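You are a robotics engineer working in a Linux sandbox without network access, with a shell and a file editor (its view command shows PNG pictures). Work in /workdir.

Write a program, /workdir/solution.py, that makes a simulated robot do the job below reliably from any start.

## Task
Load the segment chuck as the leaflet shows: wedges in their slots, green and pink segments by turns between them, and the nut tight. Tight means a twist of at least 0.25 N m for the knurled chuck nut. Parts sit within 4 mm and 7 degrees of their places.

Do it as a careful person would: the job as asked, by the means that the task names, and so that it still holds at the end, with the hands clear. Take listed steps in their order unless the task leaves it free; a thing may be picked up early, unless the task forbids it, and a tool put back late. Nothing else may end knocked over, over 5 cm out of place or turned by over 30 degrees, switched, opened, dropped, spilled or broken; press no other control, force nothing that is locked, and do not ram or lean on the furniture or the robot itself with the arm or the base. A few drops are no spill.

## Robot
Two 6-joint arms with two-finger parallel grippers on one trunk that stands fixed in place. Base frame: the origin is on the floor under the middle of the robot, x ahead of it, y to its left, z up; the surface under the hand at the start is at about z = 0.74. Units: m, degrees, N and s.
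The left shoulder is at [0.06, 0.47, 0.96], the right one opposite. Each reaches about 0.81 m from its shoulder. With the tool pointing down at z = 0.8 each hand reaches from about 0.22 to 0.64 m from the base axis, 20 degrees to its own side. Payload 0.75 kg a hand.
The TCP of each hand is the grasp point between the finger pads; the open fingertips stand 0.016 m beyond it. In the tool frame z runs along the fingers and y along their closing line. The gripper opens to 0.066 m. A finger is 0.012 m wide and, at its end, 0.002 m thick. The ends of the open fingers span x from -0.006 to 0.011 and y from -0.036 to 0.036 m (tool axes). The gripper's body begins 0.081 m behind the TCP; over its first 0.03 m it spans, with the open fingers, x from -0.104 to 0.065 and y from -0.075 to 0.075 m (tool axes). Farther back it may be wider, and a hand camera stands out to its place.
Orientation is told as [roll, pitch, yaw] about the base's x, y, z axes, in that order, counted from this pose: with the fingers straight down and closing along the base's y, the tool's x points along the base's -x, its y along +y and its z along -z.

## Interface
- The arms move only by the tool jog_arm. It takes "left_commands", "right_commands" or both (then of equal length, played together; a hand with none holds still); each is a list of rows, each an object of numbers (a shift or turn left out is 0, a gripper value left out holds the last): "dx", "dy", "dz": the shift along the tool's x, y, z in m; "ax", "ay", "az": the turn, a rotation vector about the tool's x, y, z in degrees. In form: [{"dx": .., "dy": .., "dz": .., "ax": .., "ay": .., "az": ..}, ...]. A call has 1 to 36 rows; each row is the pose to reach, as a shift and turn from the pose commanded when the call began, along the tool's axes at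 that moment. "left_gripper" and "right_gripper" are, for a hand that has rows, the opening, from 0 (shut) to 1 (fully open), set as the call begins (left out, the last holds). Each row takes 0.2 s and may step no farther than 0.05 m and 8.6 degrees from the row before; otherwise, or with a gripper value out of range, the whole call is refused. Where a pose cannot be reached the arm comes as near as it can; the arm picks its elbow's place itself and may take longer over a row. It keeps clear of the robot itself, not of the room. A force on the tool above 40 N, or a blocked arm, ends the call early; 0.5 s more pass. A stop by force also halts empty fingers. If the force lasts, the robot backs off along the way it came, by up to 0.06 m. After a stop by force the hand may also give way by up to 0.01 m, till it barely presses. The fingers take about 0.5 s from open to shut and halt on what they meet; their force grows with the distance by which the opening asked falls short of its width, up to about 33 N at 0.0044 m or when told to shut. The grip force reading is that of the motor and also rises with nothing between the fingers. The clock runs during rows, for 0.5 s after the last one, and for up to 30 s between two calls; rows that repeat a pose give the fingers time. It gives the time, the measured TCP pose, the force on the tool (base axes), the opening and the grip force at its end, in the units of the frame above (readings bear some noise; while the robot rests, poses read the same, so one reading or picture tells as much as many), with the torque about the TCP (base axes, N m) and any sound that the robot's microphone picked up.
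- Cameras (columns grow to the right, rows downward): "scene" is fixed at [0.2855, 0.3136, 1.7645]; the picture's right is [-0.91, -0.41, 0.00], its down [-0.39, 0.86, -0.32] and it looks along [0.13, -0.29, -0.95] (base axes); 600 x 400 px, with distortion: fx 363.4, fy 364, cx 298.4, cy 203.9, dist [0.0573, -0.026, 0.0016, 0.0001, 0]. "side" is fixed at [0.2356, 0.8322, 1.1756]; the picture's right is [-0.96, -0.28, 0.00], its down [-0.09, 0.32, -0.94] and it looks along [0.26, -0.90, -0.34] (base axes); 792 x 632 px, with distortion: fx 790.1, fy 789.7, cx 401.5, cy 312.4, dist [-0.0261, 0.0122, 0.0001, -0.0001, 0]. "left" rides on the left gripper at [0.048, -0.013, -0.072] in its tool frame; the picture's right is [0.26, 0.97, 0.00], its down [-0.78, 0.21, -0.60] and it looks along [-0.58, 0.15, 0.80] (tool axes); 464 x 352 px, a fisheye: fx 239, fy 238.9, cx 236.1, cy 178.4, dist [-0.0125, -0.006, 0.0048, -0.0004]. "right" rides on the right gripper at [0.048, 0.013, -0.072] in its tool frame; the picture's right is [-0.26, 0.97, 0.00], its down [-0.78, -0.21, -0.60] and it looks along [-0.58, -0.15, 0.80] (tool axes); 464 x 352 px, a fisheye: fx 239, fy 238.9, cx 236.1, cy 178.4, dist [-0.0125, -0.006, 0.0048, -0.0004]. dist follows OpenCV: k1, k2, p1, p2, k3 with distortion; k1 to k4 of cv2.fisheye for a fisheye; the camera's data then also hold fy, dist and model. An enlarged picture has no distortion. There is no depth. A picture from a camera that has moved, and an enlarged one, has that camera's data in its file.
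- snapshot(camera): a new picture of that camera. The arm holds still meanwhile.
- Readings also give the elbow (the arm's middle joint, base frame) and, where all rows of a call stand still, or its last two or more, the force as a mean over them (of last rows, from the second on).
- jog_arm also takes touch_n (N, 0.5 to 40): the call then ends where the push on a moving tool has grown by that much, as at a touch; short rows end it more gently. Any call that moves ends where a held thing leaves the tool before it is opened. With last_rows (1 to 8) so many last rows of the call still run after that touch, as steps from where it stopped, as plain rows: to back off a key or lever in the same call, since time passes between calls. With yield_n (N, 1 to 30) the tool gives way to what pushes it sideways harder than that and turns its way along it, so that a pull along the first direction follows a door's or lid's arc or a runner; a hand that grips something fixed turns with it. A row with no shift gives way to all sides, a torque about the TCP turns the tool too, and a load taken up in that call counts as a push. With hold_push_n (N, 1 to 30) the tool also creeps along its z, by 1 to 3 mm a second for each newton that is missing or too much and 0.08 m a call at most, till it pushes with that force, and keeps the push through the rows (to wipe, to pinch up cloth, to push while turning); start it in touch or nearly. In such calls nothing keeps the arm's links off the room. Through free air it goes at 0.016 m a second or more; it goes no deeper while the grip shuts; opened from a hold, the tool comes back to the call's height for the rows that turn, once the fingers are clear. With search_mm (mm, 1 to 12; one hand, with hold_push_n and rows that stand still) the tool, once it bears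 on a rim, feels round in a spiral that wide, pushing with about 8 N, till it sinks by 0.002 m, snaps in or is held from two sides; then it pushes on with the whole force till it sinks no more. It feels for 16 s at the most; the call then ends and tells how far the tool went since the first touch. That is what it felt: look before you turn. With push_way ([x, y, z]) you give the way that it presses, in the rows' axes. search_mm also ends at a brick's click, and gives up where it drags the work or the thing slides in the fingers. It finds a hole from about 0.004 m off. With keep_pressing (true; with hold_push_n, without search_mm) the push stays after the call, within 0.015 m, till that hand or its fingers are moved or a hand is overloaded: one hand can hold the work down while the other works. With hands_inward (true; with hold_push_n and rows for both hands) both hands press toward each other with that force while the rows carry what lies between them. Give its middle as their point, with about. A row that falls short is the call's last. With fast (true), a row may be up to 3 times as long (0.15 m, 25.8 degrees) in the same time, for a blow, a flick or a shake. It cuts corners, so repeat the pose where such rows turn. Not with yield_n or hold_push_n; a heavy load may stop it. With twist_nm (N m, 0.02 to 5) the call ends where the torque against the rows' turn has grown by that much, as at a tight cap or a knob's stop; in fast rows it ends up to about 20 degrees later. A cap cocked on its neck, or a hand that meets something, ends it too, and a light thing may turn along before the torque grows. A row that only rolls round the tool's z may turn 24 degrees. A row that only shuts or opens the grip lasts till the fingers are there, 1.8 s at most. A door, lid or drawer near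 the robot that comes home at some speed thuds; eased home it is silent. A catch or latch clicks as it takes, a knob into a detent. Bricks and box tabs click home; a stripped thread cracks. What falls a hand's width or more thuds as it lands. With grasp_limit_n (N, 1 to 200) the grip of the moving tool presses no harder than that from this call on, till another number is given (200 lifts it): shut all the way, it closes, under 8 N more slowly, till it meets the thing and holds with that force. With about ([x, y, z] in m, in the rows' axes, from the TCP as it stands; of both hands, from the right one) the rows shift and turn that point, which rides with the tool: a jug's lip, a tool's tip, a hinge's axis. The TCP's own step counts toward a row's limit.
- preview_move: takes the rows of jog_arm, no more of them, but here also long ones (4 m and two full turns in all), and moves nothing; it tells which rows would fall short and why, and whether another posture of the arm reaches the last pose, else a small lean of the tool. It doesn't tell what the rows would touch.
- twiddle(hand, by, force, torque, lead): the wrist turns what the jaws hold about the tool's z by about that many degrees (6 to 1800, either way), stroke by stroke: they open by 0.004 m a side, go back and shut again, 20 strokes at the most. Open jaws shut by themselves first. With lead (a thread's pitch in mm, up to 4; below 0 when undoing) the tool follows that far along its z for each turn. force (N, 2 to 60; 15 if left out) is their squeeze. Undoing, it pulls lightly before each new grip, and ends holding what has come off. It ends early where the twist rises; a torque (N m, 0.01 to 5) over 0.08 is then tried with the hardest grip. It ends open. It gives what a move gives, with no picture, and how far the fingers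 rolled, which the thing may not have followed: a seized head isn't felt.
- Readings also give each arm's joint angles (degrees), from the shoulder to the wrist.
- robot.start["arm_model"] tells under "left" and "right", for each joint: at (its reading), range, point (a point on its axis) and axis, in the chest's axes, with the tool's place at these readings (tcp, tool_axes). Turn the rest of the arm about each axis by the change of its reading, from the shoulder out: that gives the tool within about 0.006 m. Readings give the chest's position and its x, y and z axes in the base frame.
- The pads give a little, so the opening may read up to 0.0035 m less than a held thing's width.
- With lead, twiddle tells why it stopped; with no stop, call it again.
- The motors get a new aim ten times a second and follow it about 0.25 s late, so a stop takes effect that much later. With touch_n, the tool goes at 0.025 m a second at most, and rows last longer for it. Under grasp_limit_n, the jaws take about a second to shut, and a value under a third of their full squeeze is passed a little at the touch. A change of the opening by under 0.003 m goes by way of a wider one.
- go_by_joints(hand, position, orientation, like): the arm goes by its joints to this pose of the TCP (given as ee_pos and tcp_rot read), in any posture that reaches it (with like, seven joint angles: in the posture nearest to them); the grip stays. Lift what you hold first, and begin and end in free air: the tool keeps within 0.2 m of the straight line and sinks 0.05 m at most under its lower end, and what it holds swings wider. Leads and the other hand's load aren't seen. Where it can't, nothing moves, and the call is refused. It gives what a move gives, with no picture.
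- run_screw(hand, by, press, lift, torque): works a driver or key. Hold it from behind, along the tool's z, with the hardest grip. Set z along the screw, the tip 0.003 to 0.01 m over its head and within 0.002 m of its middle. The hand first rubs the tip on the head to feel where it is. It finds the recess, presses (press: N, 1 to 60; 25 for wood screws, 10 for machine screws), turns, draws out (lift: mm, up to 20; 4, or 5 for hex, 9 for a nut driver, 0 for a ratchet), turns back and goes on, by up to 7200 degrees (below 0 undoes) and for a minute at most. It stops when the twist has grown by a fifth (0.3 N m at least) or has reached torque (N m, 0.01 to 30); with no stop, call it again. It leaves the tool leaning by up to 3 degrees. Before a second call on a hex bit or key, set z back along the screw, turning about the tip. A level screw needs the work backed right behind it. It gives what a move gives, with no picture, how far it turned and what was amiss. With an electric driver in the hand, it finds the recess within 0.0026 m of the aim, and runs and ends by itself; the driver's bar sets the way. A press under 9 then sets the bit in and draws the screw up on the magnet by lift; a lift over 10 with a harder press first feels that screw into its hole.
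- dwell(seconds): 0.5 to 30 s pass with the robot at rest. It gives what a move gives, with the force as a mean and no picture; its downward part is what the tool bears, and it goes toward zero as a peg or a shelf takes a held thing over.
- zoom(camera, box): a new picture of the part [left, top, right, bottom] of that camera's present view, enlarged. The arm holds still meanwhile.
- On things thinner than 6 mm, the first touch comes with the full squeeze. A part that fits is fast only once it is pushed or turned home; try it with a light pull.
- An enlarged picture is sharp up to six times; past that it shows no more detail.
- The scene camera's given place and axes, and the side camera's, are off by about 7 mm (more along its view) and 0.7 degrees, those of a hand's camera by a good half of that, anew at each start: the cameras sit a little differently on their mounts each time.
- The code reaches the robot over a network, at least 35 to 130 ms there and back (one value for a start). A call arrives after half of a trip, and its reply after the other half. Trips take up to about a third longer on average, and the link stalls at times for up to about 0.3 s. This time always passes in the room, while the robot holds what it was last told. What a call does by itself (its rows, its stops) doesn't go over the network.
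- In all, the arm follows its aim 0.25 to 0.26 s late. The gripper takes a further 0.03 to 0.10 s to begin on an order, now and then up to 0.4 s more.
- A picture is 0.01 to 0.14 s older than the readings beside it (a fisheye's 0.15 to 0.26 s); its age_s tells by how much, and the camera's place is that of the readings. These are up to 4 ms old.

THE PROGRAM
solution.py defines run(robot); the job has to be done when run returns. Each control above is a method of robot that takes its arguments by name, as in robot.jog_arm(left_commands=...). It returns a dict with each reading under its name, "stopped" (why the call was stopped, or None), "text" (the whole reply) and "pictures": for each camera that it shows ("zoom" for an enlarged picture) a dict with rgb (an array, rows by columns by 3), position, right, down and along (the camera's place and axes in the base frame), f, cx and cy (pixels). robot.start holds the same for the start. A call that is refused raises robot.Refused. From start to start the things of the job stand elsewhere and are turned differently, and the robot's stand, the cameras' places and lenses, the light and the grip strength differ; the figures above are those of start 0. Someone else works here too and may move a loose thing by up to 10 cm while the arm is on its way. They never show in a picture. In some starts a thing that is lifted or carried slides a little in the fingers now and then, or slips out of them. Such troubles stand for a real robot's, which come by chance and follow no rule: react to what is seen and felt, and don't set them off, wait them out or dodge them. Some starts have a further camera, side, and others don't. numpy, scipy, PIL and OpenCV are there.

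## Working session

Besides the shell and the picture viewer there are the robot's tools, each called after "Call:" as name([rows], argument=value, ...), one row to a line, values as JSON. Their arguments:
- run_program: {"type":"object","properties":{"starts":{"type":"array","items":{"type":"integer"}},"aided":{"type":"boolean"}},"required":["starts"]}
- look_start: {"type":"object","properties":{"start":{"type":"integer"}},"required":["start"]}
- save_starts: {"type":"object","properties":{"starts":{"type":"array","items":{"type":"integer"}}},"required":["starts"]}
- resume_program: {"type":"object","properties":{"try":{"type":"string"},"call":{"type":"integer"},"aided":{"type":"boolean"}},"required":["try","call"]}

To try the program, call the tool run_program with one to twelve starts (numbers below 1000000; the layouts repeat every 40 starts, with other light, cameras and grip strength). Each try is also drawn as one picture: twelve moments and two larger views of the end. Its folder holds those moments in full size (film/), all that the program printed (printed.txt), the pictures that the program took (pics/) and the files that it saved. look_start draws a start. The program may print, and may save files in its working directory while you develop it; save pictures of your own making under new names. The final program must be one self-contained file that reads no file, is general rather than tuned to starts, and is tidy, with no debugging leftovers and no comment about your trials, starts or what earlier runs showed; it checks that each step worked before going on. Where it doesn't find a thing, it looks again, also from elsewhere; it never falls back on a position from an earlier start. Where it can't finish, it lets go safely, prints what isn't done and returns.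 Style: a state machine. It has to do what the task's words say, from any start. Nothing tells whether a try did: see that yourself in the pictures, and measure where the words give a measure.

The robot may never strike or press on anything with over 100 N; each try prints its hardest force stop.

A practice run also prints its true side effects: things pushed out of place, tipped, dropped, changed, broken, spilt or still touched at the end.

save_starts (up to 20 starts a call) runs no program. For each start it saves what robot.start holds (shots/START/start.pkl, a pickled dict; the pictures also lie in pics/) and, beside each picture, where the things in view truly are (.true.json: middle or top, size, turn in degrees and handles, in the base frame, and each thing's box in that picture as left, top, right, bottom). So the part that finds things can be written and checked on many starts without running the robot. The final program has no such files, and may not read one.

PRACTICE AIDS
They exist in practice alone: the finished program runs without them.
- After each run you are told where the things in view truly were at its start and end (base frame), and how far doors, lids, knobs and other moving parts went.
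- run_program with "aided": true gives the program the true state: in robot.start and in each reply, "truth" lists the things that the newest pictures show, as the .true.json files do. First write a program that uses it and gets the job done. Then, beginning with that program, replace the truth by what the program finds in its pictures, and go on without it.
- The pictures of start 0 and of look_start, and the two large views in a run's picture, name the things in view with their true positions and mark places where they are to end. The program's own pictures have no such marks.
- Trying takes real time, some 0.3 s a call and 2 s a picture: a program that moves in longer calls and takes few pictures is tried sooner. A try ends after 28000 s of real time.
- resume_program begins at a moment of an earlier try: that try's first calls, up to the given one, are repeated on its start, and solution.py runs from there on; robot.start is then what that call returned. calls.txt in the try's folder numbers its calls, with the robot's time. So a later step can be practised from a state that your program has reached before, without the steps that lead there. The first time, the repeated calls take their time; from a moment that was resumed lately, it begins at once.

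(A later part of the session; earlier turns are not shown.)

```bash
cd /workdir; ls runs/043_start6 | head -20; grep -v '^   ' runs/043_start6/out.txt | cut -c1-190 | head -150
```

```text
calls.txt
film
film.png
find_011.jpg
find_100.jpg
find_104.jpg
find_104.pkl
find_108.jpg
find_108.pkl
find_113.jpg
find_113.pkl
find_118.jpg
find_118.pkl
find_123.jpg
find_123.pkl
find_128.jpg
find_128.pkl
find_133.jpg
find_133.pkl
find_138.jpg
== survey t=0 c0 
  found 15 [] missing {} hints [] unsure False lost False chuck [0.369, 0.052] edge 0.194 3.7s
== search t=9.5 c11 
== calibrate t=9.5 c11 
  look 1 c13 l  cam [ 3.4  3.2 -1.2  0.5  0.3  0. ] ch0.73/783 pl0.82/227 pi0.86/122 pi0.89/80 2.4s
  look 2 c15 l  cam [-1.   0.8  2.   0.   0.2  0.3] ch0.69/741 gr0.95/98 pi0.93/125 0.2s
== search t=26.6 c15 
== calibrate t=26.6 c15 
  look 3 c18 r  cam [ 6.7  7.3 -2.5 -0.8 -0.9 -4.3] ch0.79/793 we0.94/30 we0.94/120 co0.93/130 2.0s
  look 4 c20 r  cam [ 0.  -4.3  2.  -0.8  0.7  0.5] ch0.75/715 pi0.89/103 we0.93/120 we0.93/111 we0.90/95 nu0.93/130 0.3s
== search t=43.2 c20 
== plan t=43.2 c20 
 TILT {'collar': 0, 'nut': 0} {'nut': np.float64(1.0), 'collar': np.float64(1.0)}
TODO 2
== take t=43.2 c21 ('right', 'nut', array([ 0.27, -0.13]), None, 'lean', 40, 'w', np.float64(0.0424), 'cost', np.float64(9.7))
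  look 5 c23 r  cam [ 4.3 -3.  -0.4 -0.1 -0.5 -0.1] ch0.77/601 nu0.95/33 0.3s
  look 6 c25 r  cam [-0.2 -2.8  1.3 -0.2  0.3 -0.3] ch0.84/70 nu0.81/129 0.1s
  look 7 c27 r  cam [-0.  -0.3  0.3 -0.   0.1 -0. ] ch0.84/79 nu0.85/129 0.1s
  other_way_up False 1.0
== set_down t=58.4 c31 
  look 8 c34 r load 0.83 [0.5 0.1 0.2 0.4 0.1 0. ] cam [-4.6  4.8  0.4 -1.2  0.7  0.3] we0.92/120 we0.90/126 we0.92/104 we0.92/126 we0.90/126 co0.93/128 0.4s
  look 9 c36 r load 0.77 [ 0.1 -0.3  0.2 -0.3  0.1 -0. ] cam [-0.4 -0.   0.4 -0.1  0.1 -0.1] we0.90/77 we0.90/126 we0.94/53 we0.94/126 we0.92/57 co0.91/118 0.5s
  look 10 c41 r  cam [-0.8  1.8 -0.8  0.   0.1  0.2] we0.93/120 we0.91/126 we0.93/103 we0.94/126 we0.93/126 co0.92/128 nu0.85/132 0.2s
== plan t=79.2 c41 
 TILT {'collar': 0, 'nut': 90} {'nut': np.float64(0.01), 'collar': np.float64(1.0)}
== take t=79.2 c42 ('right', 'nut', array([ 0.46, -0.41]), None, 'lean', 47, 'w', np.float64(0.0424), 'cost', np.float64(11.8))
  look 11 c46 r  cam [ 0.9 -0.8  0.3  0.1 -0.   0. ] we0.87/111 nu0.78/150 0.1s
  look 12 c48 r  cam [ 0.5 -0.1  0.6 -0.  -0.1  0. ] we0.80/61 nu0.78/152 0.1s
  other_way_up False -0.0
== set_down t=99.2 c54 
  look 13 c56 r load 0.72 [-0.2  0.1 -0.5  0.4 -0.  -0.1] cam [ 0.4 -1.1  0.2  0.2 -0.1 -0.4] we0.92/47 we0.90/72 0.4s
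  look 14 c58 r load 0.68 [ 0.3 -0.2 -0.   0.1 -0.3 -0.1] cam [ 0.  -0.   0.7  0.2  0.  -0. ] we0.86/67 0.4s
  look 15 c64 r  cam [ 0.8 -1.1 -0.6 -0.3 -0.2 -0.1] we0.90/112 we0.96/38 nu0.75/186 0.2s
== plan t=116.5 c64 
 TILT {'collar': 0, 'nut': 180} {'nut': np.float64(-1.0), 'collar': np.float64(1.0)}
== take t=116.5 c65 ('right', 'collar', array([ 0.48, -0.12]), None, 'lean', 40, 'w', np.float64(0.03), 'cost', np.float64(11.5))
  look 16 c69 r  cam [ 1.6 -0.1 -0.1 -0.4 -0.  -0. ] ch0.83/638 we0.91/37 we0.96/46 we0.96/48 we0.94/113 co0.96/117 0.3s
  look 17 c71 r  cam [-0.3 -0.7  0.8 -0.3  0.1 -0. ] ch0.77/143 we0.84/36 we0.92/54 co0.82/113 0.2s
== set_down t=137.3 c76 
  look 18 c79 r load 0.79 [-0.1 -0.2  1.  -0.1 -0.2  0. ] cam [ 3.   2.8 -2.6  0.6 -0.3  0.6] ch0.77/352 0.2s
  look 19 c81 r load 0.80 [-0.1 -0.2  0.  -2.6  0.7 -0.1] SLID cam [ 0.4 -2.5 -0.9 -0.2 -0.2 -0.3] ch0.88/95 0.1s
  look 20 c88 r  cam [ 0.5  0.6 -0.1  0.2  0.1 -0. ] ch0.81/185 co0.77/126 0.1s
== plan t=159.6 c88 
 TILT {'collar': 90, 'nut': 180} {'nut': np.float64(-1.0), 'collar': np.float64(-0.01)}
SET 90 180
== survey t=159.6 c89 
  found 13 [] missing {'collar': 1, 'nut': 1} hints [[0.29, 0.67], [0.44, -0.4]] unsure False lost False chuck [0.369, 0.052] edge 0.194 4.3s
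== search t=168.8 c100 
  look 21 c102 l  NOFIT 0.0s
  look 22 c104 l  cam [-3.9 -6.5 -1.3 -0.1 -0.2 -0.4] pi0.76/86 0.1s
  found 0 [] missing {'collar': 1, 'nut': 1} hints [[0.19, 0.58]] unsure False lost False chuck [0.369, 0.052] edge 0.194 0.4s
  truth [('collar', [0.274, -0.174, 0.754], 90), ('nut', [0.459, -0.419, 0.749], 180)]
== search t=183.0 c104 
  look 23 c106 l  cam [ 1.1 -1.1 -4.   0.  -0.1  0.2] pi0.80/169 0.1s
  look 24 c108 l  NOFIT 0.0s
  found 0 [] missing {'collar': 1, 'nut': 1} hints [[0.21, 0.58]] unsure False lost False chuck [0.369, 0.052] edge 0.194 3.1s
  truth [('collar', [0.274, -0.174, 0.754], 90), ('nut', [0.459, -0.419, 0.749], 180)]
== search t=192.3 c108 
  look 25 c111 r  cam [ 0.7  0.5 -0.7  0.2  0.1 -0.1] we0.91/73 we0.94/120 we0.95/55 we0.94/100 we0.95/35 0.1s
  look 26 c113 r  cam [ 0.4  0.5 -0.4  0.1 -0.  -0.1] we0.92/120 we0.90/126 0.1s
  found 1 [('nut', [0.454, -0.42, 0.749], 180, True)] missing {'collar': 1} hints [] unsure False lost False chuck [0.369, 0.052] edge 0.194 0.3s
  truth [('collar', [0.274, -0.174, 0.754], 90), ('nut', [0.459, -0.419, 0.749], 180)]
== search t=205.1 c113 
  look 27 c116 l  cam [-0.6 -1.  -0.6 -0.1  0.1  0.2]  0.1s
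  look 28 c118 l  cam [ 0.2 -0.3 -0.4  0.1 -0.  -0. ] pi0.76/39 0.1s
  found 0 [] missing {'collar': 1} hints [] unsure False lost False chuck [0.369, 0.052] edge 0.194 0.1s
  truth [('collar', [0.274, -0.174, 0.754], 90), ('nut', [0.459, -0.419, 0.749], 180)]
== search t=217.7 c118 
  look 29 c121 r  cam [ 0.9 -0.8 -0.1  0.3  0.  -0.1] we0.95/118 we0.94/67 we0.98/43 nu0.87/188 0.1s
  look 30 c123 r  cam [ 0.2  0.2  0.4 -0.   0.1  0.1] we0.82/153 we0.96/64 we0.95/118 nu0.87/187 0.2s
  found 0 [] missing {'collar': 1} hints [] unsure False lost False chuck [0.369, 0.052] edge 0.194 0.1s
  truth [('collar', [0.274, -0.174, 0.754], 90), ('nut', [0.459, -0.419, 0.749], 180)]
== search t=227.5 c123 
  look 31 c126 l  NOFIT 0.0s
  look 32 c128 l  cam [ 0.3 -0.7 -0.4 -0.1 -0.   0.1] pi0.79/54 0.1s
  found 0 [] missing {'collar': 1} hints [] unsure False lost False chuck [0.369, 0.052] edge 0.194 0.1s
  truth [('collar', [0.274, -0.174, 0.754], 90), ('nut', [0.459, -0.419, 0.749], 180)]
== search t=239.2 c128 
  look 33 c131 r  cam [ 0.2  0.8  0.4  0.2 -0.  -0. ] we0.96/120 we0.89/101 we0.92/126 nu0.85/185 0.2s
  look 34 c133 r  cam [ 1.3 -0.1  0.5  0.  -0.1 -0. ] we0.94/120 we0.95/99 we0.99/47 we0.91/110 nu0.87/187 0.2s
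  found 0 [] missing {'collar': 1} hints [[0.37, -0.32]] unsure False lost False chuck [0.369, 0.052] edge 0.194 0.4s
  truth [('collar', [0.274, -0.174, 0.754], 90), ('nut', [0.459, -0.419, 0.749], 180)]
== search t=251.0 c133 
  look 35 c136 l  cam [-0.8 -0.8  0.2  0.1  0.5  0.1] ch0.71/750 gr0.95/123 pi0.93/91 0.2s
  look 36 c138 l  cam [-0.5  0.1 -1.   0.2  0.   0.4] ch0.71/768 pl0.82/234 pi0.87/33 0.2s
  found 0 [] missing {'collar': 1} hints [[0.28, -0.17]] unsure False lost False chuck [0.369, 0.052] edge 0.194 0.2s
  truth [('collar', [0.274, -0.174, 0.754], 90), ('nut', [0.459, -0.419, 0.749], 180)]
== search t=264.4 c138 
  look 37 c141 r  cam [ 2.5  1.9  0.   0.6 -0.4  0. ] ch0.84/216 we0.81/153 we0.91/120 we0.87/77 we0.91/120 0.2s
  look 38 c143 r  cam [-0.8 -0.2 -0.9 -0.1  0.2  0.4] ch0.80/844 we0.91/120 we0.93/112 we0.86/54 we0.94/120 we0.92/79 0.3s
  found 1 [('collar', [0.271, -0.177, 0.755], 90, True)] missing {} hints [] unsure False lost False chuck [0.369, 0.052] edge 0.194 0.3s
  truth [('collar', [0.274, -0.174, 0.754], 90), ('nut', [0.459, -0.419, 0.749], 180)]
== search t=277.9 c143 
== plan t=277.9 c143 
 TILT {'collar': 90, 'nut': 180} {'nut': np.float64(-1.0), 'collar': np.float64(0.0)}
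== take t=277.9 c144 ('right', 'collar', array([ 0.27, -0.18]), None, 'lean', 16, 'w', np.float64(0.03), 'cost', np.float64(121.3))
  look 39 c146 r  cam [ 0.4  0.6  0.6  0.2 -0.2  0.1] ch0.81/103 we0.95/65 co0.88/116 0.2s
  look 40 c148 r  cam [-0.2 -0.6  0.1 -0.1  0.   0.1] we0.94/26 co0.82/126 0.1s
== set_down t=300.4 c153 
  look 41 c156 r load 0.71 [-0.5 -0.5  0.1 -0.4  0.1 -0. ] cam [ 0.3 -2.1 -1.3  0.3  0.1 -0.1] we0.84/65 we0.93/75 we0.96/53 nu0.88/166 0.4s
  look 42 c158 r load 0.73 [-0.1 -0.  -0.   0.   0.1 -0. ] cam [ 0.3 -1.7 -0.8 -0.  -0.1  0. ] we0.84/54 we0.92/68 we0.86/79 nu0.90/148 0.4s
  look 43 c165 r  cam [-1.6 -0.2 -0.6  0.   0.2 -0.3] we0.82/88 we0.92/96 we0.90/118 nu0.88/166 co0.68/123 0.2s
== plan t=320.3 c165 
 TILT {'collar': 90, 'nut': 180} {'nut': np.float64(-1.0), 'collar': np.float64(0.01)}
== take t=320.3 c166 ('right', 'collar', array([ 0.3 , -0.15]), None, 'lean', 44, 'w', np.float64(0.03), 'cost', np.float64(21.3))
  look 44 c169 r  cam [-1.1  0.3  0.6 -0.1  0.2  0.2] ch0.81/621 we0.87/111 we0.87/102 we0.91/80 co0.77/97 0.2s
  look 45 c171 r  cam [ 0.5  0.2  1.6  0.2 -0.1  0. ] ch0.84/236 we0.81/108 co0.85/114 0.2s
== set_down t=344.7 c176 
  look 46 c178 r load 0.80 [-0.6 -0.3  0.8  0.2  0.  -0. ] cam [ 3.7 -1.9 -0.1 -0.2  0.3  0.4] ch0.60/87 we0.82/27 we0.93/44 we0.74/95 we0.86/96 0.2s
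  look 47 c180 r load 0.81 [ 0.  0. -0. -0.  0.  0.] cam [-0.2 -0.7  0.6 -0.  -0.  -0. ] ch0.79/26 we0.90/48 we0.75/49 we0.82/64 0.2s
  look 48 c184 r  cam [ 0.9 -0.5  3.1 -0.4 -0.8  0.2] ch0.68/141 we0.86/38 we0.92/37 we0.77/137 we0.86/102 we0.99/28 co0.71/128 0.2s
== plan t=358.8 c184 
 TILT {} {'nut': np.float64(-1.0), 'collar': np.float64(1.0)}
== take t=358.8 c185 ('right', 'nut', array([ 0.45, -0.42]), None, 'lean', 36, 'w', np.float64(0.0424), 'cost', np.float64(124.8))
  look 49 c189 r  cam [-0.5 -1.1 -0.7 -0.4  0.3  0. ] we0.94/118 we0.93/126 we0.92/126 we0.96/87 we0.95/109 nu0.76/123 0.2s
  look 50 c191 r  cam [ 0.1 -0.2 -0.1 -0.1  0.   0. ] we0.90/61 we0.96/93 nu0.81/133 0.1s
  other_way_up False -1.0
== set_down t=380.2 c198 
  look 51 c201 r load 0.82 [ 0.3 -0.4 -1.2 -0.   0.   0. ] cam [ 0.2 -0.7 -0.3  0.4  0.1  0.1] we0.92/83 we0.99/31 we0.98/29 0.2s
  look 52 c203 r load 0.84 [ 0. -0. -0. -0.  0.  0.] cam [-0.  -0.4  0.1  0.   0.1 -0. ] we0.94/52 0.2s
  look 53 c208 r  cam [-0.1  0.9 -0.8  0.1  0.   0.2] we0.93/120 we0.85/126 we0.83/93 we0.94/61 we0.88/96 nu0.81/181 0.2s
== plan t=396.9 c208 
 TILT {} {'nut': np.float64(0.03), 'collar': np.float64(1.0)}
== take t=396.9 c209 ('right', 'nut', array([ 0.45, -0.43]), None, 'lean', 49, 'w', np.float64(0.0424), 'cost', np.float64(22.9))
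  look 54 c212 r  cam [-0.4  0.2 -1.1  0.1  0.1  0.1] we0.70/62 we0.97/86 we0.92/42 nu0.78/130 0.1s
  look 55 c214 r  cam [-0.3 -0.2  0.3 -0.1  0.1  0.1] we0.96/57 nu0.79/131 0.1s
  other_way_up False -0.0
== set_down t=415.7 c220 
  look 56 c222 r load 0.81 [-0.6  1.4 -0.  -0.6  0.8 -0.2] cam [-1.2 -1.8  1.2 -0.5  0.1  0. ] ch0.74/357 0.2s
  look 57 c224 r load 0.83 [ 0.1  0.2 -0.2  0.3 -0.3  0.1] cam [ 0.7 -0.5 -0.4  0.   0.  -0.1] ch0.82/75 0.2s
  look 58 c229 r  cam [ 0.4 -0.  -1.1 -0.1 -0.   0.2] ch0.75/249 nu0.79/130 0.1s
== plan t=429.7 c229 
 TILT {} {'nut': np.float64(1.0), 'collar': np.float64(1.0)}
== take t=429.7 c230 ('left', 'nut', array([ 0.27, -0.06]), None, 'lean', 8, 'w', np.float64(0.0424), 'cost', np.float64(16.5))
  look 59 c235 l  cam [ 1.1 -0.4  4.   0.6 -0.3 -0.2] ch0.93/106 we0.88/82 we0.83/65 we0.87/80 co0.91/69 nu0.86/127 0.2s
  look 60 c237 l  cam [ 0.8 -0.7  0.2 -0.1 -0.2 -0. ] ch0.83/62 co0.84/51 nu0.76/127 0.1s
  other_way_up False 1.0
== set_down t=456.5 c242 
  look 61 c244 l load 0.77 [ 0.3 -0.2  0.4  0.2 -0.1  0. ] cam [-0.4 -0.6 -0.5  0.   0.2 -0. ] ch0.79/344 pl0.84/139 0.4s
  look 62 c246 l load 0.73 [-0.1 -0.  -0.2  0.  -0.1 -0. ] cam [-0.7 -0.6 -0.4 -0.   0.1 -0.1] ch0.81/59 pl0.82/47 0.4s
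  look 63 c251 l  cam [ 0.7 -0.4  0.8  0.  -0.   0.2] ch0.76/197 pl0.78/90 nu0.79/127 0.1s
== plan t=470.5 c251 
 TILT {} {'nut': np.float64(1.0), 'collar': np.float64(1.0)}
EXC Traceback (most recent call last):
 ValueError: max() iterable argument is empty
 
Trouble: max() iterable argument is empty.
== recover t=470.5 c252 
== survey t=476.0 c256 
  found 15 [] missing {} hints [] unsure False lost False chuck [0.369, 0.052] edge 0.194 3.1s
```

View /workdir/runs/043_start6/film.png

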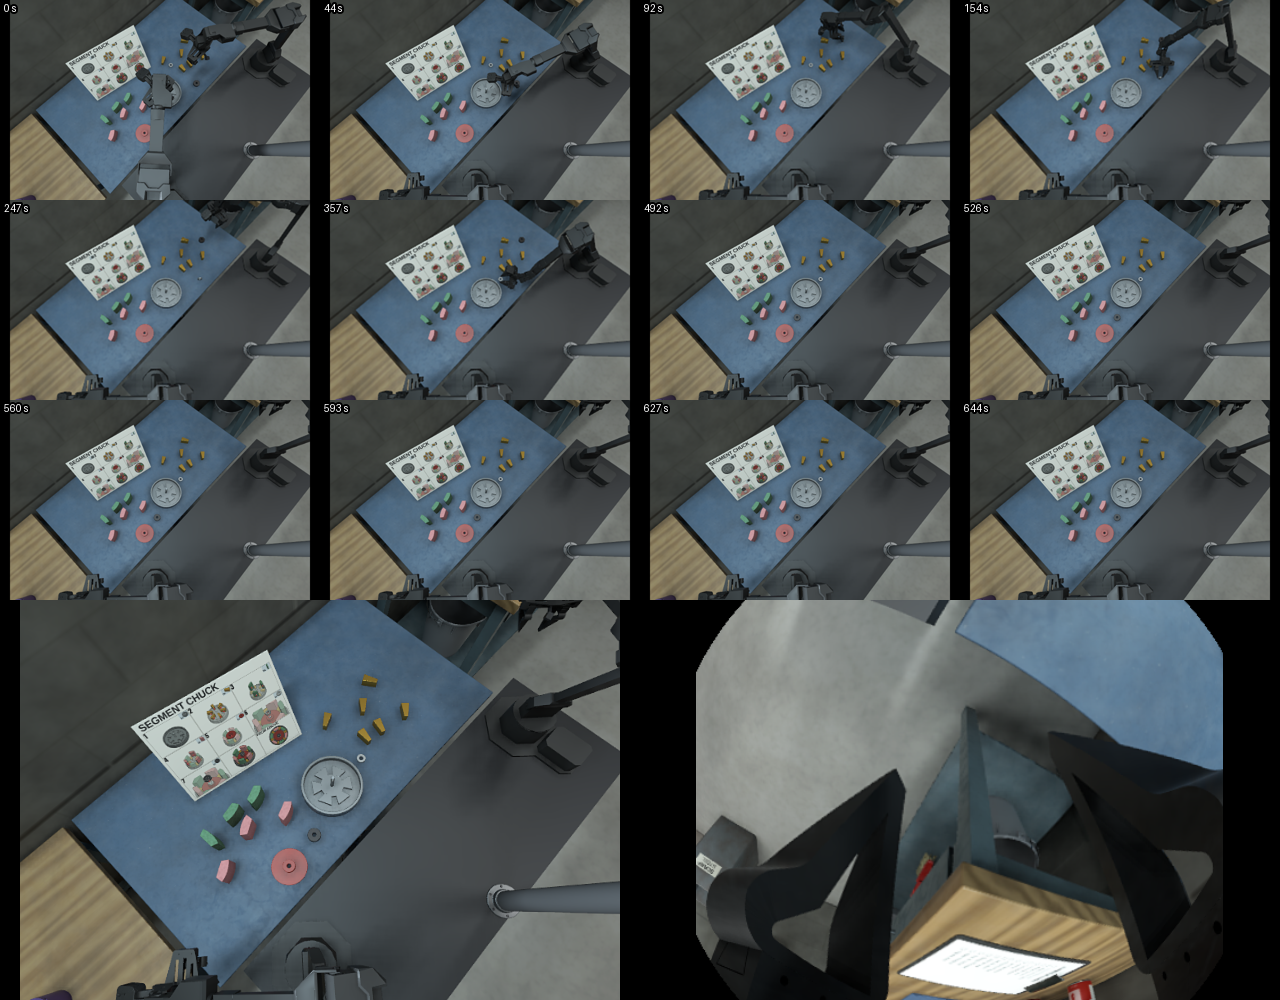

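```bash
cd /workdir && grep -v '^   ' runs/043_start13/out.txt | grep -v '^  look.*cam' | cut -c1-170 | grep -v '== search' | head -120
```

```text
== survey t=0 c0 
  found 15 [] missing {} hints [] unsure False lost False chuck [0.433, 0.005] edge 0.189 2.7s
== calibrate t=9.4 c11 
== calibrate t=24.8 c15 
== plan t=40.4 c20 
 TILT {'collar': 0, 'nut': 0} {'nut': np.float64(1.0), 'collar': np.float64(1.0)}
TODO 1
== take t=40.4 c21 ('right', 'nut', array([ 0.34, -0.36]), None, 'lean', 40, 'w', np.float64(0.0424), 'cost', np.float64(6.8))
  other_way_up False 1.0
== set_down t=55.9 c31 
  look 9 c41 r  NOFIT 0.2s
Trouble: the nut does not show as it should.
== recover t=71.5 c41 
== survey t=76.6 c45 
  found 14 [] missing {'nut': 1} hints [[0.33, -0.43], [0.57, -0.19]] unsure False lost False chuck [0.433, 0.005] edge 0.189 3.6s
  found 1 [('nut', [0.341, -0.42, 0.761], 90, True)] missing {} hints [] unsure False lost False chuck [0.433, 0.005] edge 0.189 0.3s
  truth [('nut', [0.34, -0.417, 0.76], 90)]
== plan t=94.8 c59 
 TILT {'collar': 0, 'nut': 90} {'nut': np.float64(0.01), 'collar': np.float64(1.0)}
== take t=94.8 c60 ('right', 'collar', array([ 0.57, -0.19]), None, 'lean', 40, 'w', np.float64(0.03), 'cost', np.float64(10.3))
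== set_down t=114.2 c71 
== plan t=133.5 c81 
 TILT {'collar': 90, 'nut': 90} {'nut': np.float64(0.01), 'collar': np.float64(-0.01)}
SET 90 90
== survey t=133.5 c82 
  found 13 [] missing {'collar': 1, 'nut': 1} hints [[0.34, -0.42], [0.48, -0.42]] unsure False lost False chuck [0.433, 0.005] edge 0.189 4.2s
  found 1 [('nut', [0.341, -0.42, 0.761], 90, True)] missing {'collar': 1} hints [[0.47, -0.42]] unsure False lost False chuck [0.433, 0.005] edge 0.189 0.8s
  truth [('collar', [0.481, -0.419, 0.754], 90), ('nut', [0.34, -0.417, 0.76], 90)]
  found 1 [('collar', [0.481, -0.422, 0.755], 90, True)] missing {} hints [] unsure False lost False chuck [0.433, 0.005] edge 0.189 0.4s
  truth [('collar', [0.481, -0.419, 0.754], 90), ('nut', [0.34, -0.417, 0.76], 90)]
== plan t=163.9 c100 
 TILT {'collar': 90, 'nut': 90} {'nut': np.float64(0.01), 'collar': np.float64(-0.0)}
== take t=163.9 c101 ('right', 'nut', array([ 0.34, -0.41]), None, 'lean', 50, 'w', np.float64(0.0424), 'cost', np.float64(73.0))
  other_way_up False -0.0
== set_down t=189.3 c110 
== plan t=205.6 c120 
 TILT {'collar': 90, 'nut': 0} {'nut': np.float64(1.0), 'collar': np.float64(0.0)}
== take t=205.6 c121 ('right', 'collar', array([ 0.48, -0.42]), None, 'lean', 34, 'w', np.float64(0.03), 'cost', np.float64(119.5))
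== set_down t=238.3 c132 
  look 29 c136 r load 0.92 [ 8.6 -0.3 -2.3  1.1  5.  -0.1] SLID NOFIT 0.3s
== plan t=251.6 c142 
 TILT {'collar': 90, 'nut': 0} {'nut': np.float64(1.0), 'collar': np.float64(-0.0)}
== take t=251.6 c143 ('right', 'collar', array([ 0.36, -0.42]), None, 'lean', 34, 'w', np.float64(0.03), 'cost', np.float64(119.1))
== set_down t=279.9 c153 
== plan t=291.3 c163 
 TILT {'collar': 90, 'nut': 0} {'nut': np.float64(1.0), 'collar': np.float64(0.01)}
== take t=291.3 c164 ('right', 'collar', array([ 0.36, -0.42]), None, 'lean', 33, 'w', np.float64(0.03), 'cost', np.float64(119.0))
== set_down t=312.7 c173 
== plan t=324.2 c183 
 TILT {'collar': 90, 'nut': 0} {'nut': np.float64(1.0), 'collar': np.float64(0.01)}
== take t=324.2 c184 ('right', 'collar', array([ 0.36, -0.41]), None, 'lean', 33, 'w', np.float64(0.03), 'cost', np.float64(119.1))
== set_down t=351.9 c194 
  look 43 c196 r load 0.87 [ 7.7  1.9 -1.4 -0.2  3.4 -0. ] SLID NOFIT 0.3s
  look 44 c198 r load 0.87 [ 0.5  1.4  0.   0.3 -0.3  0.6] SLID NOFIT 0.1s
== plan t=362.0 c203 
 TILT {'collar': 90, 'nut': 0} {'nut': np.float64(1.0), 'collar': np.float64(0.0)}
== take t=362.0 c204 ('right', 'collar', array([ 0.36, -0.42]), None, 'lean', 34, 'w', np.float64(0.03), 'cost', np.float64(119.1))
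== set_down t=388.9 c213 
== plan t=399.4 c222 
 TILT {'collar': 90, 'nut': 0} {'nut': np.float64(1.0), 'collar': np.float64(0.01)}
== take t=399.4 c223 ('right', 'collar', array([ 0.36, -0.42]), None, 'lean', 33, 'w', np.float64(0.03), 'cost', np.float64(119.0))
== set_down t=421.3 c232 
== plan t=431.7 c241 
 TILT {'collar': 90, 'nut': 0} {'nut': np.float64(1.0), 'collar': np.float64(0.01)}
== take t=431.7 c242 ('right', 'collar', array([ 0.36, -0.42]), None, 'lean', 33, 'w', np.float64(0.03), 'cost', np.float64(119.0))
== set_down t=459.7 c252 
  look 59 c256 r load 0.91 [ 9.1 -0.4 -2.1  0.5  4.  -0.1] SLID NOFIT 0.3s
== plan t=471.6 c262 
 TILT {'collar': 90, 'nut': 0} {'nut': np.float64(1.0), 'collar': np.float64(-0.0)}
== take t=471.6 c263 ('right', 'collar', array([ 0.36, -0.42]), None, 'lean', 34, 'w', np.float64(0.03), 'cost', np.float64(119.1))
== set_down t=500.2 c273 
== plan t=511.4 c283 
 TILT {'collar': 90, 'nut': 0} {'nut': np.float64(1.0), 'collar': np.float64(0.01)}
== take t=511.4 c284 ('right', 'collar', array([ 0.36, -0.42]), None, 'lean', 33, 'w', np.float64(0.03), 'cost', np.float64(119.1))
== set_down t=534.3 c294 
== plan t=544.8 c303 
 TILT {'collar': 90, 'nut': 0} {'nut': np.float64(1.0), 'collar': np.float64(0.01)}
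== take t=544.8 c304 ('right', 'collar', array([ 0.36, -0.41]), None, 'lean', 33, 'w', np.float64(0.03), 'cost', np.float64(119.0))
== set_down t=572.4 c314 
  look 73 c316 r load 0.74 [ 0.1 -0.7 -0.5 -0.5 -0.3  0.1] NOFIT 0.3s
  look 74 c318 r load 0.82 [ 5.8 -1.5 -1.8  0.2  4.  -0. ] SLID NOFIT 0.3s
== plan t=585.6 c325 
 TILT {'collar': 90, 'nut': 0} {'nut': np.float64(1.0), 'collar': np.float64(-0.0)}
== take t=585.6 c326 ('right', 'collar', array([ 0.36, -0.42]), None, 'lean', 34, 'w', np.float64(0.03), 'cost', np.float64(119.1))
== set_down t=613.5 c336 
== plan t=625.3 c346 
 TILT {'collar': 90, 'nut': 0} {'nut': np.float64(1.0), 'collar': np.float64(0.01)}
== take t=625.3 c347 ('right', 'collar', array([ 0.36, -0.42]), None, 'lean', 33, 'w', np.float64(0.03), 'cost', np.float64(119.0))
== set_down t=647.4 c356 
== plan t=658.8 c366 
 TILT {'collar': 90, 'nut': 0} {'nut': np.float64(1.0), 'collar': np.float64(0.02)}
== take t=658.8 c367 ('right', 'collar', array([ 0.36, -0.42]), None, 'lean', 33, 'w', np.float64(0.03), 'cost', np.float64(119.0))
== set_down t=681.6 c377 
== plan t=691.9 c386 
 TILT {'collar': 90, 'nut': 0} {'nut': np.float64(1.0), 'collar': np.float64(0.02)}
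== take t=691.9 c387 ('right', 'collar', array([ 0.36, -0.41]), None, 'lean', 33, 'w', np.float64(0.03), 'cost', np.float64(119.0))
TIME LIMIT
Not done: 6 wedge not in place, 3 green not in place, 3 pink not in place, 1 plate not in place, 1 collar not in place, 1 nut not in place, nut not tight
END ----p-  BAD wedge:153mm/69 green:141mm/123 wedge:244mm/47 pink:148mm/70
```

```bash
cd /workdir && cat src/h_plan.py; cat dev/st.py
```

```text
# ---------------------------------------------------------------- planning

PAD = np.array([0.003, 0.0, 0.013])     # the point of the tool that goes to a grip's contact point
SEGMENT_GRIPS = [(X, 0.026, [(0, 0, 66, 0), (0, 0, 56, 0.6), (0, 9, 66, 1), (0, -9, 66, 1), (0, 0, 42, 2)]),
                 (Y, 0.064, [(6, 0, 66, 9), (2, 0, 45, 9), (6, 0, 22, 16)])]
AROUND = [heading(np.array(angle * DEG)) for angle in range(0, 180, 15)]

# For each kind: closing axis, width along it, and contact points (mm) with what each costs.
GRIPS = {
    "wedge": [(Y, 0.022, [(3, 0, 18.5, 0), (3, 0, 22, 0.4), (-6, 0, 21, 1.5), (12, 0, 21, 1.5), (3, 0, 12, 0.3)]),
              (X, 0.051, [(0, 0, 14, 2), (0, 0, 20, 2.2), (0, 3.5, 15, 4), (0, -3.5, 15, 4)]),
              (UP, 0.030, [(5, 0, 15, 0), (16, 0, 15, 1.5), (-10, 0, 15, 1.5)])],
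    "green": SEGMENT_GRIPS,
    "pink": SEGMENT_GRIPS,
    "plate": [(axis, 0.038, [(0, 0, 14, 0), (0, 0, 17, 0.3)]) for axis in AROUND],
    "collar": [(axis, 0.030, [(0, 0, 4.8, 0), (0, 0, 6.3, 0.5), (0, 0, 7.5, 1)]) for axis in AROUND],
    "nut": [(axis, 0.0424, [(0, 0, 9, 0)]) for axis in AROUND],
    "chuck": [(axis, 0.008, [(*axis[:2] * radius, 26, 0) for radius in (96, -96)]) for axis in AROUND],
}
SKEWS = [(yaw, tilt) for yaw in (-24, -12, 0, 12, 24) for tilt in (-20, -10, 0, 10, 20) if yaw or tilt]
MOST_LEAN = 56 * DEG
RIGHTING_TURNS = 64 * DEG, 145 * DEG    # held within these of its top, a part can be stood up, or laid on its side
RELAY_COST, LYING_COST, WRONG_END_COST = 9.0, 100.0, 145.0
PUSH = 0.05                             # how far the fingers go to push a part into the open
UPRIGHT_REACH = 0.545                   # within this of its shoulder a hand can stand upright over the nut
MOST_LEVER = 0.44                       # a pull that passes farther from the shoulder bends the arm too much
NEAREST = 0.345                         # a hand that pulls the chuck nearer would meet the robot's stand

Grasps = namedtuple("Grasps", "tools widths costs contacts")
Pick = namedtuple("Pick", "cost arm part tool width place")


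@lru_cache(None)
def all_grasps(kind):
    """Tool poses in the part's frame."""
    found = []
    pad = PAD * (0, 0, 1) if kind == "nut" else PAD
    for axis, width, contacts in GRIPS[kind]:
        for (*contact, cost), angle, flip in itertools.product(contacts, np.arange(0, 360, 8) * DEG, (1, -1)):
            z = rot(axis * angle) @ (X if axis is UP else -UP)
            R = np.c_[np.cross(axis * flip, z), axis * flip, z]
            found.append((pose(np.array(contact) * MM - R @ pad, R), width, cost, np.array(contact) * MM))
    return Grasps(*map(np.array, zip(*found)))


def subset(grasps, keep):
    return Grasps(*(column[keep] for column in grasps))


def grasps_from_above(kind, T):
    """The grasps of a part at this pose that come from above and close about level."""
    grasps = all_grasps(kind)
    heights = T[2, :3] @ grasps.tools[:, :3, :3]
    return subset(grasps, (heights[:, 2] < -np.cos(MOST_LEAN)) & (abs(heights[:, 1]) < 0.6))


def skewed(grasps, T):
    """Grasps a little askew to the part's faces; they reach farther but only serve to fetch it nearer."""
    grasps = subset(grasps, (grasps.costs < 0.5) & (grasps.widths < 0.031))
    found = []
    for (tool, width, cost, contact), (yaw, tilt) in itertools.product(zip(*grasps), SKEWS):
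        R = rot(T[2, :3] * yaw * DEG) @ rot(np.cross(T[2, :3], tool[:3, 1]) * tilt * DEG)
        found.append((pose(contact - R @ contact, R) @ tool, width + 0.012, 4 + (abs(yaw) + abs(tilt)) / 4, contact))
    return [Grasps(*map(np.array, zip(*found)))] if found else []


def squared(kind, hold):
    """A hold after the fingers have turned the part's faces square to them."""
    if kind in ROUND:
        return hold
    closing = hold[:3, 1]
    axis = max((X, -X, Y, -Y, UP, -UP), key=lambda axis: axis @ closing)
    R = Rotation.align_vectors([axis], [closing])[0].as_matrix()
    return pose(apply(hold, PAD) - R @ hold[:3, :3] @ PAD, R @ hold[:3, :3])


def effort(arm, tools):
    """The cost of these tool poses for the arm, obstacles aside."""
    lean = np.arccos(np.clip(-tools[..., 2, 2], -1, 1))
    return arm.strain(tools) + np.where(lean < MOST_LEAN + 8 * DEG, (lean / (28 * DEG)) ** 2, np.inf)


def opening(width):
    return np.minimum(width + 0.018, OPEN)


def with_crowding(costs, tools, gaps, obstacles, own=None):
    """The costs, raised where the hand would come close to something."""
    costs = costs.astype(float)
    gaps = np.broadcast_to(gaps, costs.shape)
    for gap in np.unique(gaps):
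        test = np.isfinite(costs) & (gaps == gap)
        if test.any():
            points = hand_points(gap)
            free, height = clearance(tools[test], points, obstacles, 0.02)
            fits = (free > 1.5 * MM) & (height > 1.2 * MM)
            if own is not None:
                fits &= clearance(tools[test], points, [own], 0.002)[0] > 0.5 * MM
            costs[test] += np.where(fits, 3 * np.exp(-abs(free) / (4 * MM)), np.inf)
    return costs


def taking_costs(bench, arm, part, grasps):
    tools = part.T @ grasps.tools
    return with_crowding(grasps.costs + effort(arm, tools) + bench.shyness(tools), tools, opening(grasps.widths),
                         bench.obstacles(part), part)


def place_poses(bench, place):
    """The poses that a part may have at the place."""
    T = bench.place_pose(place)
    turns = np.arange(0, 360, 15) * DEG if place[0] in ROUND else [0]
    return np.array([T @ pose(R=rot(UP * turn)) for turn in turns])


def seating_costs(bench, arm, place, holds, widths):
    """For each hold (tool pose in the part's frame), the least cost of seating, and the part's pose for it."""
    poses = place_poses(bench, place)
    tools = poses[:, None] @ holds
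    rise = PLACES[place].hover - PLACES[place].pose[2, 3]
    costs = effort(arm, tools) + arm.strain(shifted(tools, UP * rise))
    if place[0] == "nut":
        costs += np.where(tools[..., 2, 2] < -np.cos(4 * DEG), 1 + arm.solve(tools)[0][..., 5] / np.pi, np.inf) * 3
    best = costs.argmin(0), np.arange(len(holds))
    obstacles = [body for body in bench.obstacles() if place[0] not in ROUND or body.kind in ("green", "pink")]
    return with_crowding(costs[best], tools[best], widths + 0.008, obstacles), poses[best[0]]


class Staging:
    """Poses for a part on free stretches of the table, and what it costs to bring it on from each.

    As a last resort it is laid down where there is room to stand it up.
    """

    def __init__(self, bench, arms, part):
        self.bench, self.part = bench, part
        spots = grid((0.21, 0.42, 0), 0.03) + (0.45, 0, TABLE_Z)
        room = bench.room(spots + UP * 0.01, part) - norm(part.shape.corners[:, :2]).max()
        spots, room = spots[room > 0.022], room[room > 0.022]
        far = np.array([norm((spots - arm.chain.shoulder)[:, :2]) for arm in arms])
        awkward = (np.maximum(abs(far - 0.4) - 0.06, 0) / 0.05) ** 2
        roomy = np.argsort(awkward - 60 * np.minimum(room, 0.12))[:, :4].ravel()
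        yaws = [0] if part.kind in ROUND else np.arange(0, 360, 20) * DEG
        sides = [pose(UP * height - R @ part.shape.middle, R) for R, height in resting(part.kind) if R[2, 2] < 0.9]
        stands = np.array([flat_pose(x, y, yaw) for x, y, _ in spots for yaw in yaws])
        lies = np.reshape([shifted(T, spots[i]) for i in roomy for T in sides], (-1, 4, 4))
        self.poses = np.r_[stands, lies]
        self.cramp = np.r_[np.repeat(3 * np.exp(-room / 0.025), len(yaws)),
                           np.repeat(10 * np.exp(-room[roomy] / 0.05), len(sides))]
        detours = awkward.min(0) if bench.lane else 40 + 100 * norm(spots - bench.chuck.T[:3, 3])
        self.dead_ends = np.r_[np.repeat(detours, len(yaws)), np.full(len(lies), 2 * LYING_COST)]
        grasps = self.grasps = grasps_from_above(part.kind, pose())
        alone = part.at(flat_pose(0, 0))
        taking = with_crowding(grasps.costs, alone.T @ grasps.tools, opening(grasps.widths), [], alone)
        self.onward = np.full((len(arms), len(self.poses), len(taking)), np.inf)
        for arm, onward in zip(arms, self.onward):
            if not bench.lane:
                costs = taking + np.min([seating_costs(bench, arm, place, grasps.tools, grasps.widths)[0]
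                                         for place in bench.free_places(part.kind)], 0)
                best = np.argsort(costs)[:80]
                onward[:len(stands), best] = effort(arm, stands[:, None] @ grasps.tools[best]) + costs[best]
            tools = lies[:, None] @ grasps.tools
            usable = (tools[..., 2, 2] < -np.cos(MOST_LEAN - 4 * DEG)) & (abs(tools[..., 2, 1]) < 0.3)
            onward[len(stands):] = np.where(usable, LYING_COST + 2 * effort(arm, tools) + taking, np.inf)
        self.values = np.minimum(self.dead_ends, self.onward.min((0, 2)))
        self.unchecked = set(range(len(self.poses)))

    def value(self, i):
        """The cost of going on from one pose, now with a view to what stands round it."""
        if i in self.unchecked:
            self.unchecked.remove(i)
            self.values[i] = self.dead_ends[i]
            for costs in self.onward[:, i]:
                best = np.argsort(costs)[:16]
                tools, gaps = self.poses[i] @ self.grasps.tools[best], opening(self.grasps.widths[best])
                crowded = with_crowding(costs[best], tools, gaps, self.bench.obstacles(self.part))
                self.values[i] = min(self.values[i], crowded.min())
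        return self.values[i]

    def best(self, arm, hold, width, limit=np.inf):
        """The least cost, under a limit, of setting the part down in this hold and going on, and the pose for it."""
        poses = self.poses
        if self.part.kind in ROUND:   # on its rim it is rolled till the fingers come from above
            roll = pose(R=rot(-UP * np.arctan2(hold[1, 2], hold[0, 2])))
            poses = np.where(abs(poses[:, 2:3, 2:3]) < 0.1, poses @ roll, poses)
        tools = poses @ hold
        distances = norm((poses - self.part.T)[:, :2, 3])
        costs = self.cramp + effort(arm, tools) + self.bench.shyness(tools) + 3 * distances
        found = np.inf, None
        for i in np.argsort(costs + self.values)[:200]:
            if costs[i] + self.values[i] < min(limit, found[0]):
                cost = with_crowding(costs[[i]], tools[[i]], width + 0.012, self.bench.obstacles(self.part))[0]
                if np.isfinite(cost) and cost + self.value(i) < found[0]:
                    found = cost + self.value(i), poses[i]
        return found


def cheapest(picks):
    return min((pick for pick in picks if pick and np.isfinite(pick.cost)), key=lambda pick: pick.cost, default=None)


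def direct_picks(bench, arms, parts, places):
    """The cheapest pick for each pair of a part and a place."""
    picks = {}
    upright = grasps_from_above(parts[0].kind, pose())
    for arm in arms:
        seating = [seating_costs(bench, arm, place, upright.tools, upright.widths)[0] for place in places]
        useful = np.isfinite(seating).any(0)
        if not useful.any():
            continue
        grasps = subset(upright, useful)
        for i, part in enumerate(parts):
            level = abs(grasps.tools[:, :3, 1] @ part.T[2, :3]) < 0.3
            taking = np.where(level, taking_costs(bench, arm, part, grasps), np.inf)
            for j, place in enumerate(places):
                costs = taking + seating[j][useful]
                best = costs.argmin()
                if costs[best] < (picks[i, j].cost if (i, j) in picks else np.inf):
                    picks[i, j] = Pick(costs[best], arm, part, grasps.tools[best], grasps.widths[best], place)
    return picks


def relay_pick(bench, arms, part):
    """The cheapest pick that brings the part to a better spot on the table."""
    staging = Staging(bench, arms, part)
    square = grasps_from_above(part.kind, part.T)
    best = Pick(np.inf, *[None] * 5)
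    for grasps in [square] + skewed(square, part.T):
        detours = LYING_COST * np.digitize(grasps.tools[:, 2, 2], -np.cos(RIGHTING_TURNS))
        for arm in arms if best.cost > 30 else []:
            taking = taking_costs(bench, arm, part, grasps) + RELAY_COST
            for i in np.argsort(taking + detours)[:24]:
                if taking[i] + detours[i] < best.cost:
                    hold, width = grasps.tools[i], grasps.widths[i]
                    onward = staging.best(arm, squared(part.kind, hold), width, best.cost - taking[i])[0]
                    best = cheapest([best, Pick(taking[i] + onward, arm, part, hold, width, None)]) or best
    return cheapest([best])


def stray_pick(bench, arms, part):
    """The same for a part that has fallen. One that is alike at both ends had best stand on its old foot again:
    that is the end which needs the lesser turn from its last known pose, and lies nearer to where it stood.
    """
    poses, before = [part.T], bench.handled
    if part.kind not in ("plate", "nut"):
        poses.append(upended(part).T)
    likeness = np.zeros(len(poses))
    if before and before.kind == part.kind and part.kind not in ROUND:
        fall = (part.middle - before.middle) * (1, 1, 0)
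        fall /= max(norm(fall), 0.06)
        likeness = np.array([(before.T * T)[:3, :3].sum() / 2 + T[:3, 2] @ fall for T in poses])
    found = []
    for T, doubt in zip(poses, np.minimum(likeness.max() - likeness, 1)):
        part.T = T
        pick = relay_pick(bench, arms, part)
        found.append((pick.cost + WRONG_END_COST * doubt if pick else np.inf, pick, T))
    _, pick, part.T = min(found, key=lambda option: option[0])
    return pick


def clearing_pick(bench, arms, kind):
    """A pick that makes room round a part that cannot be got at, if need be by taking out a segment beside it."""
    for part in (part for part in bench.loose if part.kind == kind):
        bench.lane = [Body("chuck", flat_pose(*part.middle[:2]))]
        near = [other for other in bench.loose if other is not part and norm(other.middle - part.middle) < 0.13]
        near += [other for (name, _), other in bench.seated.items()
                 if name == "pocket" and norm(other.middle - part.middle) < 0.06]
        pick = cheapest(relay_pick(bench, arms, other) for other in near)
        if pick:
            return pick
    return None


def push_pick(bench, arms, part):
    """The pose beside a part on the table, which no grasp fits, from which the fingers push it into the open."""
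    outline = apply(part.T, part.shape.edges[:, :3])
    if outline[:, 2].min() > TABLE_Z + 0.008:
        return None
    axes = np.array([rot(UP * yaw * DEG) @ rot(Y * lean * DEG) * (-1, 1, -1)
                     for yaw in range(0, 360, 30) for lean in (0, -25, 25, -50, 50)])
    hands = (hand_points(opening(0)) - PAD) @ axes.transpose(0, 2, 1)
    heights = TABLE_Z + 0.006 - hands[..., 2].min(1)
    low = hands[..., 2] + heights[:, None] < outline[:, 2].max()
    picks = []
    for way in heading(np.arange(0, 360, 15) * DEG):
        rooms = [bench.room(outline + way * PUSH * share, part).min() for share in np.linspace(0, 1, 5)]
        if min(rooms) < min(rooms[0] - 2 * MM, 5 * MM):
            continue
        back = ((part.middle - outline) @ way).max() + np.where(low, hands @ way, 0).max(1) + 0.005
        pads = part.middle * (1, 1, 0) - np.outer(back, way) + np.outer(heights, UP)
        tools = np.array([pose(pad - R @ PAD, R) for pad, R in zip(pads, axes)])
        for arm in arms:
            far = norm((part.middle + way * PUSH - arm.chain.shoulder)[:2])
            costs = 12 * np.exp(-rooms[-1] / 0.03) + 40 * abs(far - 0.4) + effort(arm, tools) + bench.shyness(tools)
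            for later in (tools, shifted(tools, way * PUSH / 2), shifted(tools, way * PUSH)):
                costs = with_crowding(costs + arm.strain(later), later, opening(0), bench.obstacles(part))
            picks.append(Pick(costs.min(), arm, part, inverse(part.T) @ tools[costs.argmin()], 0.0, None))
    return cheapest(picks)


def plan_pick(bench, arms, kind):
    """The next pick: parts are matched to places so that few need to be set down on the way."""
    parts = [part for part in bench.loose if part.kind == kind and bench.stands_free(part)]
    if not parts:
        return None
    places = bench.free_places(kind)
    picks = direct_picks(bench, arms, parts, places)
    costs = np.full((len(parts), len(places)), 2 * RELAY_COST)
    for pair, pick in picks.items():
        costs[pair] = min(pick.cost, costs[pair])
    choices = [slice(0, 6, 2), slice(1, 6, 2)] if kind == "green" and len(places) == 6 else [slice(None)]
    matches = [list(zip(rows, np.arange(len(places))[choice][columns]))
               for choice in choices for rows, columns in [linear_sum_assignment(costs[:, choice])]]
    pair = min(min(matches, key=lambda match: sum(costs[p] for p in match)), key=lambda p: costs[p])
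    options = [picks.get(pair)]
    if costs[pair] >= 1.5 * RELAY_COST:
        options += list(picks.values()) + [relay_pick(bench, arms, part) for part in parts]
    return cheapest(options)


def drag_pick(bench, arms, spot, in_way):
    """The grasp of the rim, on its leading side, that serves both where the chuck stands and where it is to go."""
    chuck = bench.chuck
    way = spot - chuck.T[:3, 3]
    grasps = grasps_from_above("chuck", chuck.T)
    ahead = unit(grasps.contacts * (1, 1, 0)) @ (unit(way) @ chuck.T[:3, :3])
    grasps, ahead = subset(grasps, ahead > 0.9), ahead[ahead > 0.9]
    tools = chuck.T @ grasps.tools
    obstacles = [body for body in bench.obstacles(chuck) if body not in in_way]
    picks = []
    for arm in arms:
        lever = abs(np.cross(chuck.T[:3, 3] - arm.chain.shoulder, unit(way))[2])
        costs = 40 * (1 - ahead) + bench.shyness(tools) + ((lever / 0.25) ** 2 if lever < MOST_LEVER else np.inf)
        costs = with_crowding(costs + effort(arm, tools), tools, opening(0.008), obstacles, chuck)
        for later in (shifted(tools, way / 2), shifted(tools, way)):
            costs = with_crowding(costs + arm.strain(later), later, opening(0.008), obstacles)
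        picks.append(Pick(costs.min(), arm, chuck, grasps.tools[costs.argmin()], 0.008, None))
    return cheapest(picks)


def plan_drag(bench, arms):
    """Where to slide the empty chuck so that both arms reach into it, the pick for it, and the parts in the way."""
    here = bench.chuck.T[:3, 3]
    spots = here + grid((0.32, 0.24, 0), 0.01)
    spots = spots[spots[:, 0] > min(max(bench.edge + CHUCK_RADIUS - 0.022, NEAREST), here[0] - MM)]
    far = np.array([norm((spots - arm.chain.shoulder)[:, :2]) for arm in arms])
    costs = (np.maximum(far - 0.53, 0) ** 2).sum(0) / 0.05 ** 2 + 3 * norm(spots - here)
    costs += (np.maximum(bench.edge + CHUCK_RADIUS - spots[:, 0], 0) / 0.018) ** 2
    for nut in (part for part in bench.loose if part.kind == "nut"):
        nearer = np.argmin([norm(nut.middle - arm.chain.shoulder) for arm in arms])
        costs += (np.maximum(far[nearer] - UPRIGHT_REACH, 0) / 0.015) ** 2
    lanes = here + (spots - here) * np.linspace(0.08, 1, 12)[:, None, None]
    gaps = np.array([norm(lanes[..., None, :2] - apply(part.T, part.shape.corners)[::2, :2]).min(-1)
                     for part in bench.loose]) - CHUCK_RADIUS
    blocked = gaps.min(1) < 0.014
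    costs += np.where(blocked, 2.5, 3 * np.exp(-abs(gaps[:, -1]) / 0.012)).sum(0)
    costs += np.where(bench.leaflet.distance(spots + UP * 0.005) > CHUCK_RADIUS + 0.02, 0, np.inf)
    ways, lengths = unit(spots - here), norm(spots - here)
    while np.isfinite(costs.min()) and lengths[costs.argmin()] > 0.025:
        best = costs.argmin()
        in_way = [part for part, stands in zip(bench.loose, blocked[:, best]) if stands]
        pick = drag_pick(bench, arms, spots[best], in_way)
        if pick:
            return spots[best], pick, in_way
        costs[(ways @ ways[best] > np.cos(3 * DEG)) & (lengths > lengths[best] - 0.02)] = np.inf
    return None, None, []


def route(arm, bench, goal):
    """Poses that lead up and across to over the goal. An empty hand passes over all things, a part goes low."""
    start = arm.tool
    points = hand_points(arm.gap)
    if arm.load:
        points = np.r_[points, apply(arm.load.T, arm.load.shape.edges[::3, :3])]
    lowest = TABLE_Z + (0.02 if arm.load else 0.118)
    floors = [T[2, 3] + max(0, lowest - apply(T, points)[:, 2].min()) for T in (start, goal)]
    found = []
    for rise in np.arange(0, 0.2, 0.015):
        ends = [shifted(T, UP * (max(floor, min(floors) + rise) - T[2, 3])) for T, floor in zip((start, goal), floors)]
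        across = np.array([arm.true_pose(q) for q in arm.line(*ends, 0.02)])
        free, low = clearance(across, points, bench.obstacles(), 0.02)
        found.append((min(free.min(), low.min()), ends))
        if found[-1][0] > 0.014:
            break
    above, over = max(found, key=lambda option: option[0])[1]
    return [above, over] if above[2, 3] > start[2, 3] + MM else [over]


from ld import *
import time
class FR:
    def __init__(s,run): s.start=pickle.load(open(run+'/log.pkl','rb'))[0][2]
_h=open('/workdir/dev/hooks.py').read();_S={}
exec(_h[_h.index('def _restore'):_h.index('def _wrap2')])
def state(run,name):
    run='/workdir/runs/'+run;return _restore(FR(run),run+'/states/'+name+'.pkl')[0]
```

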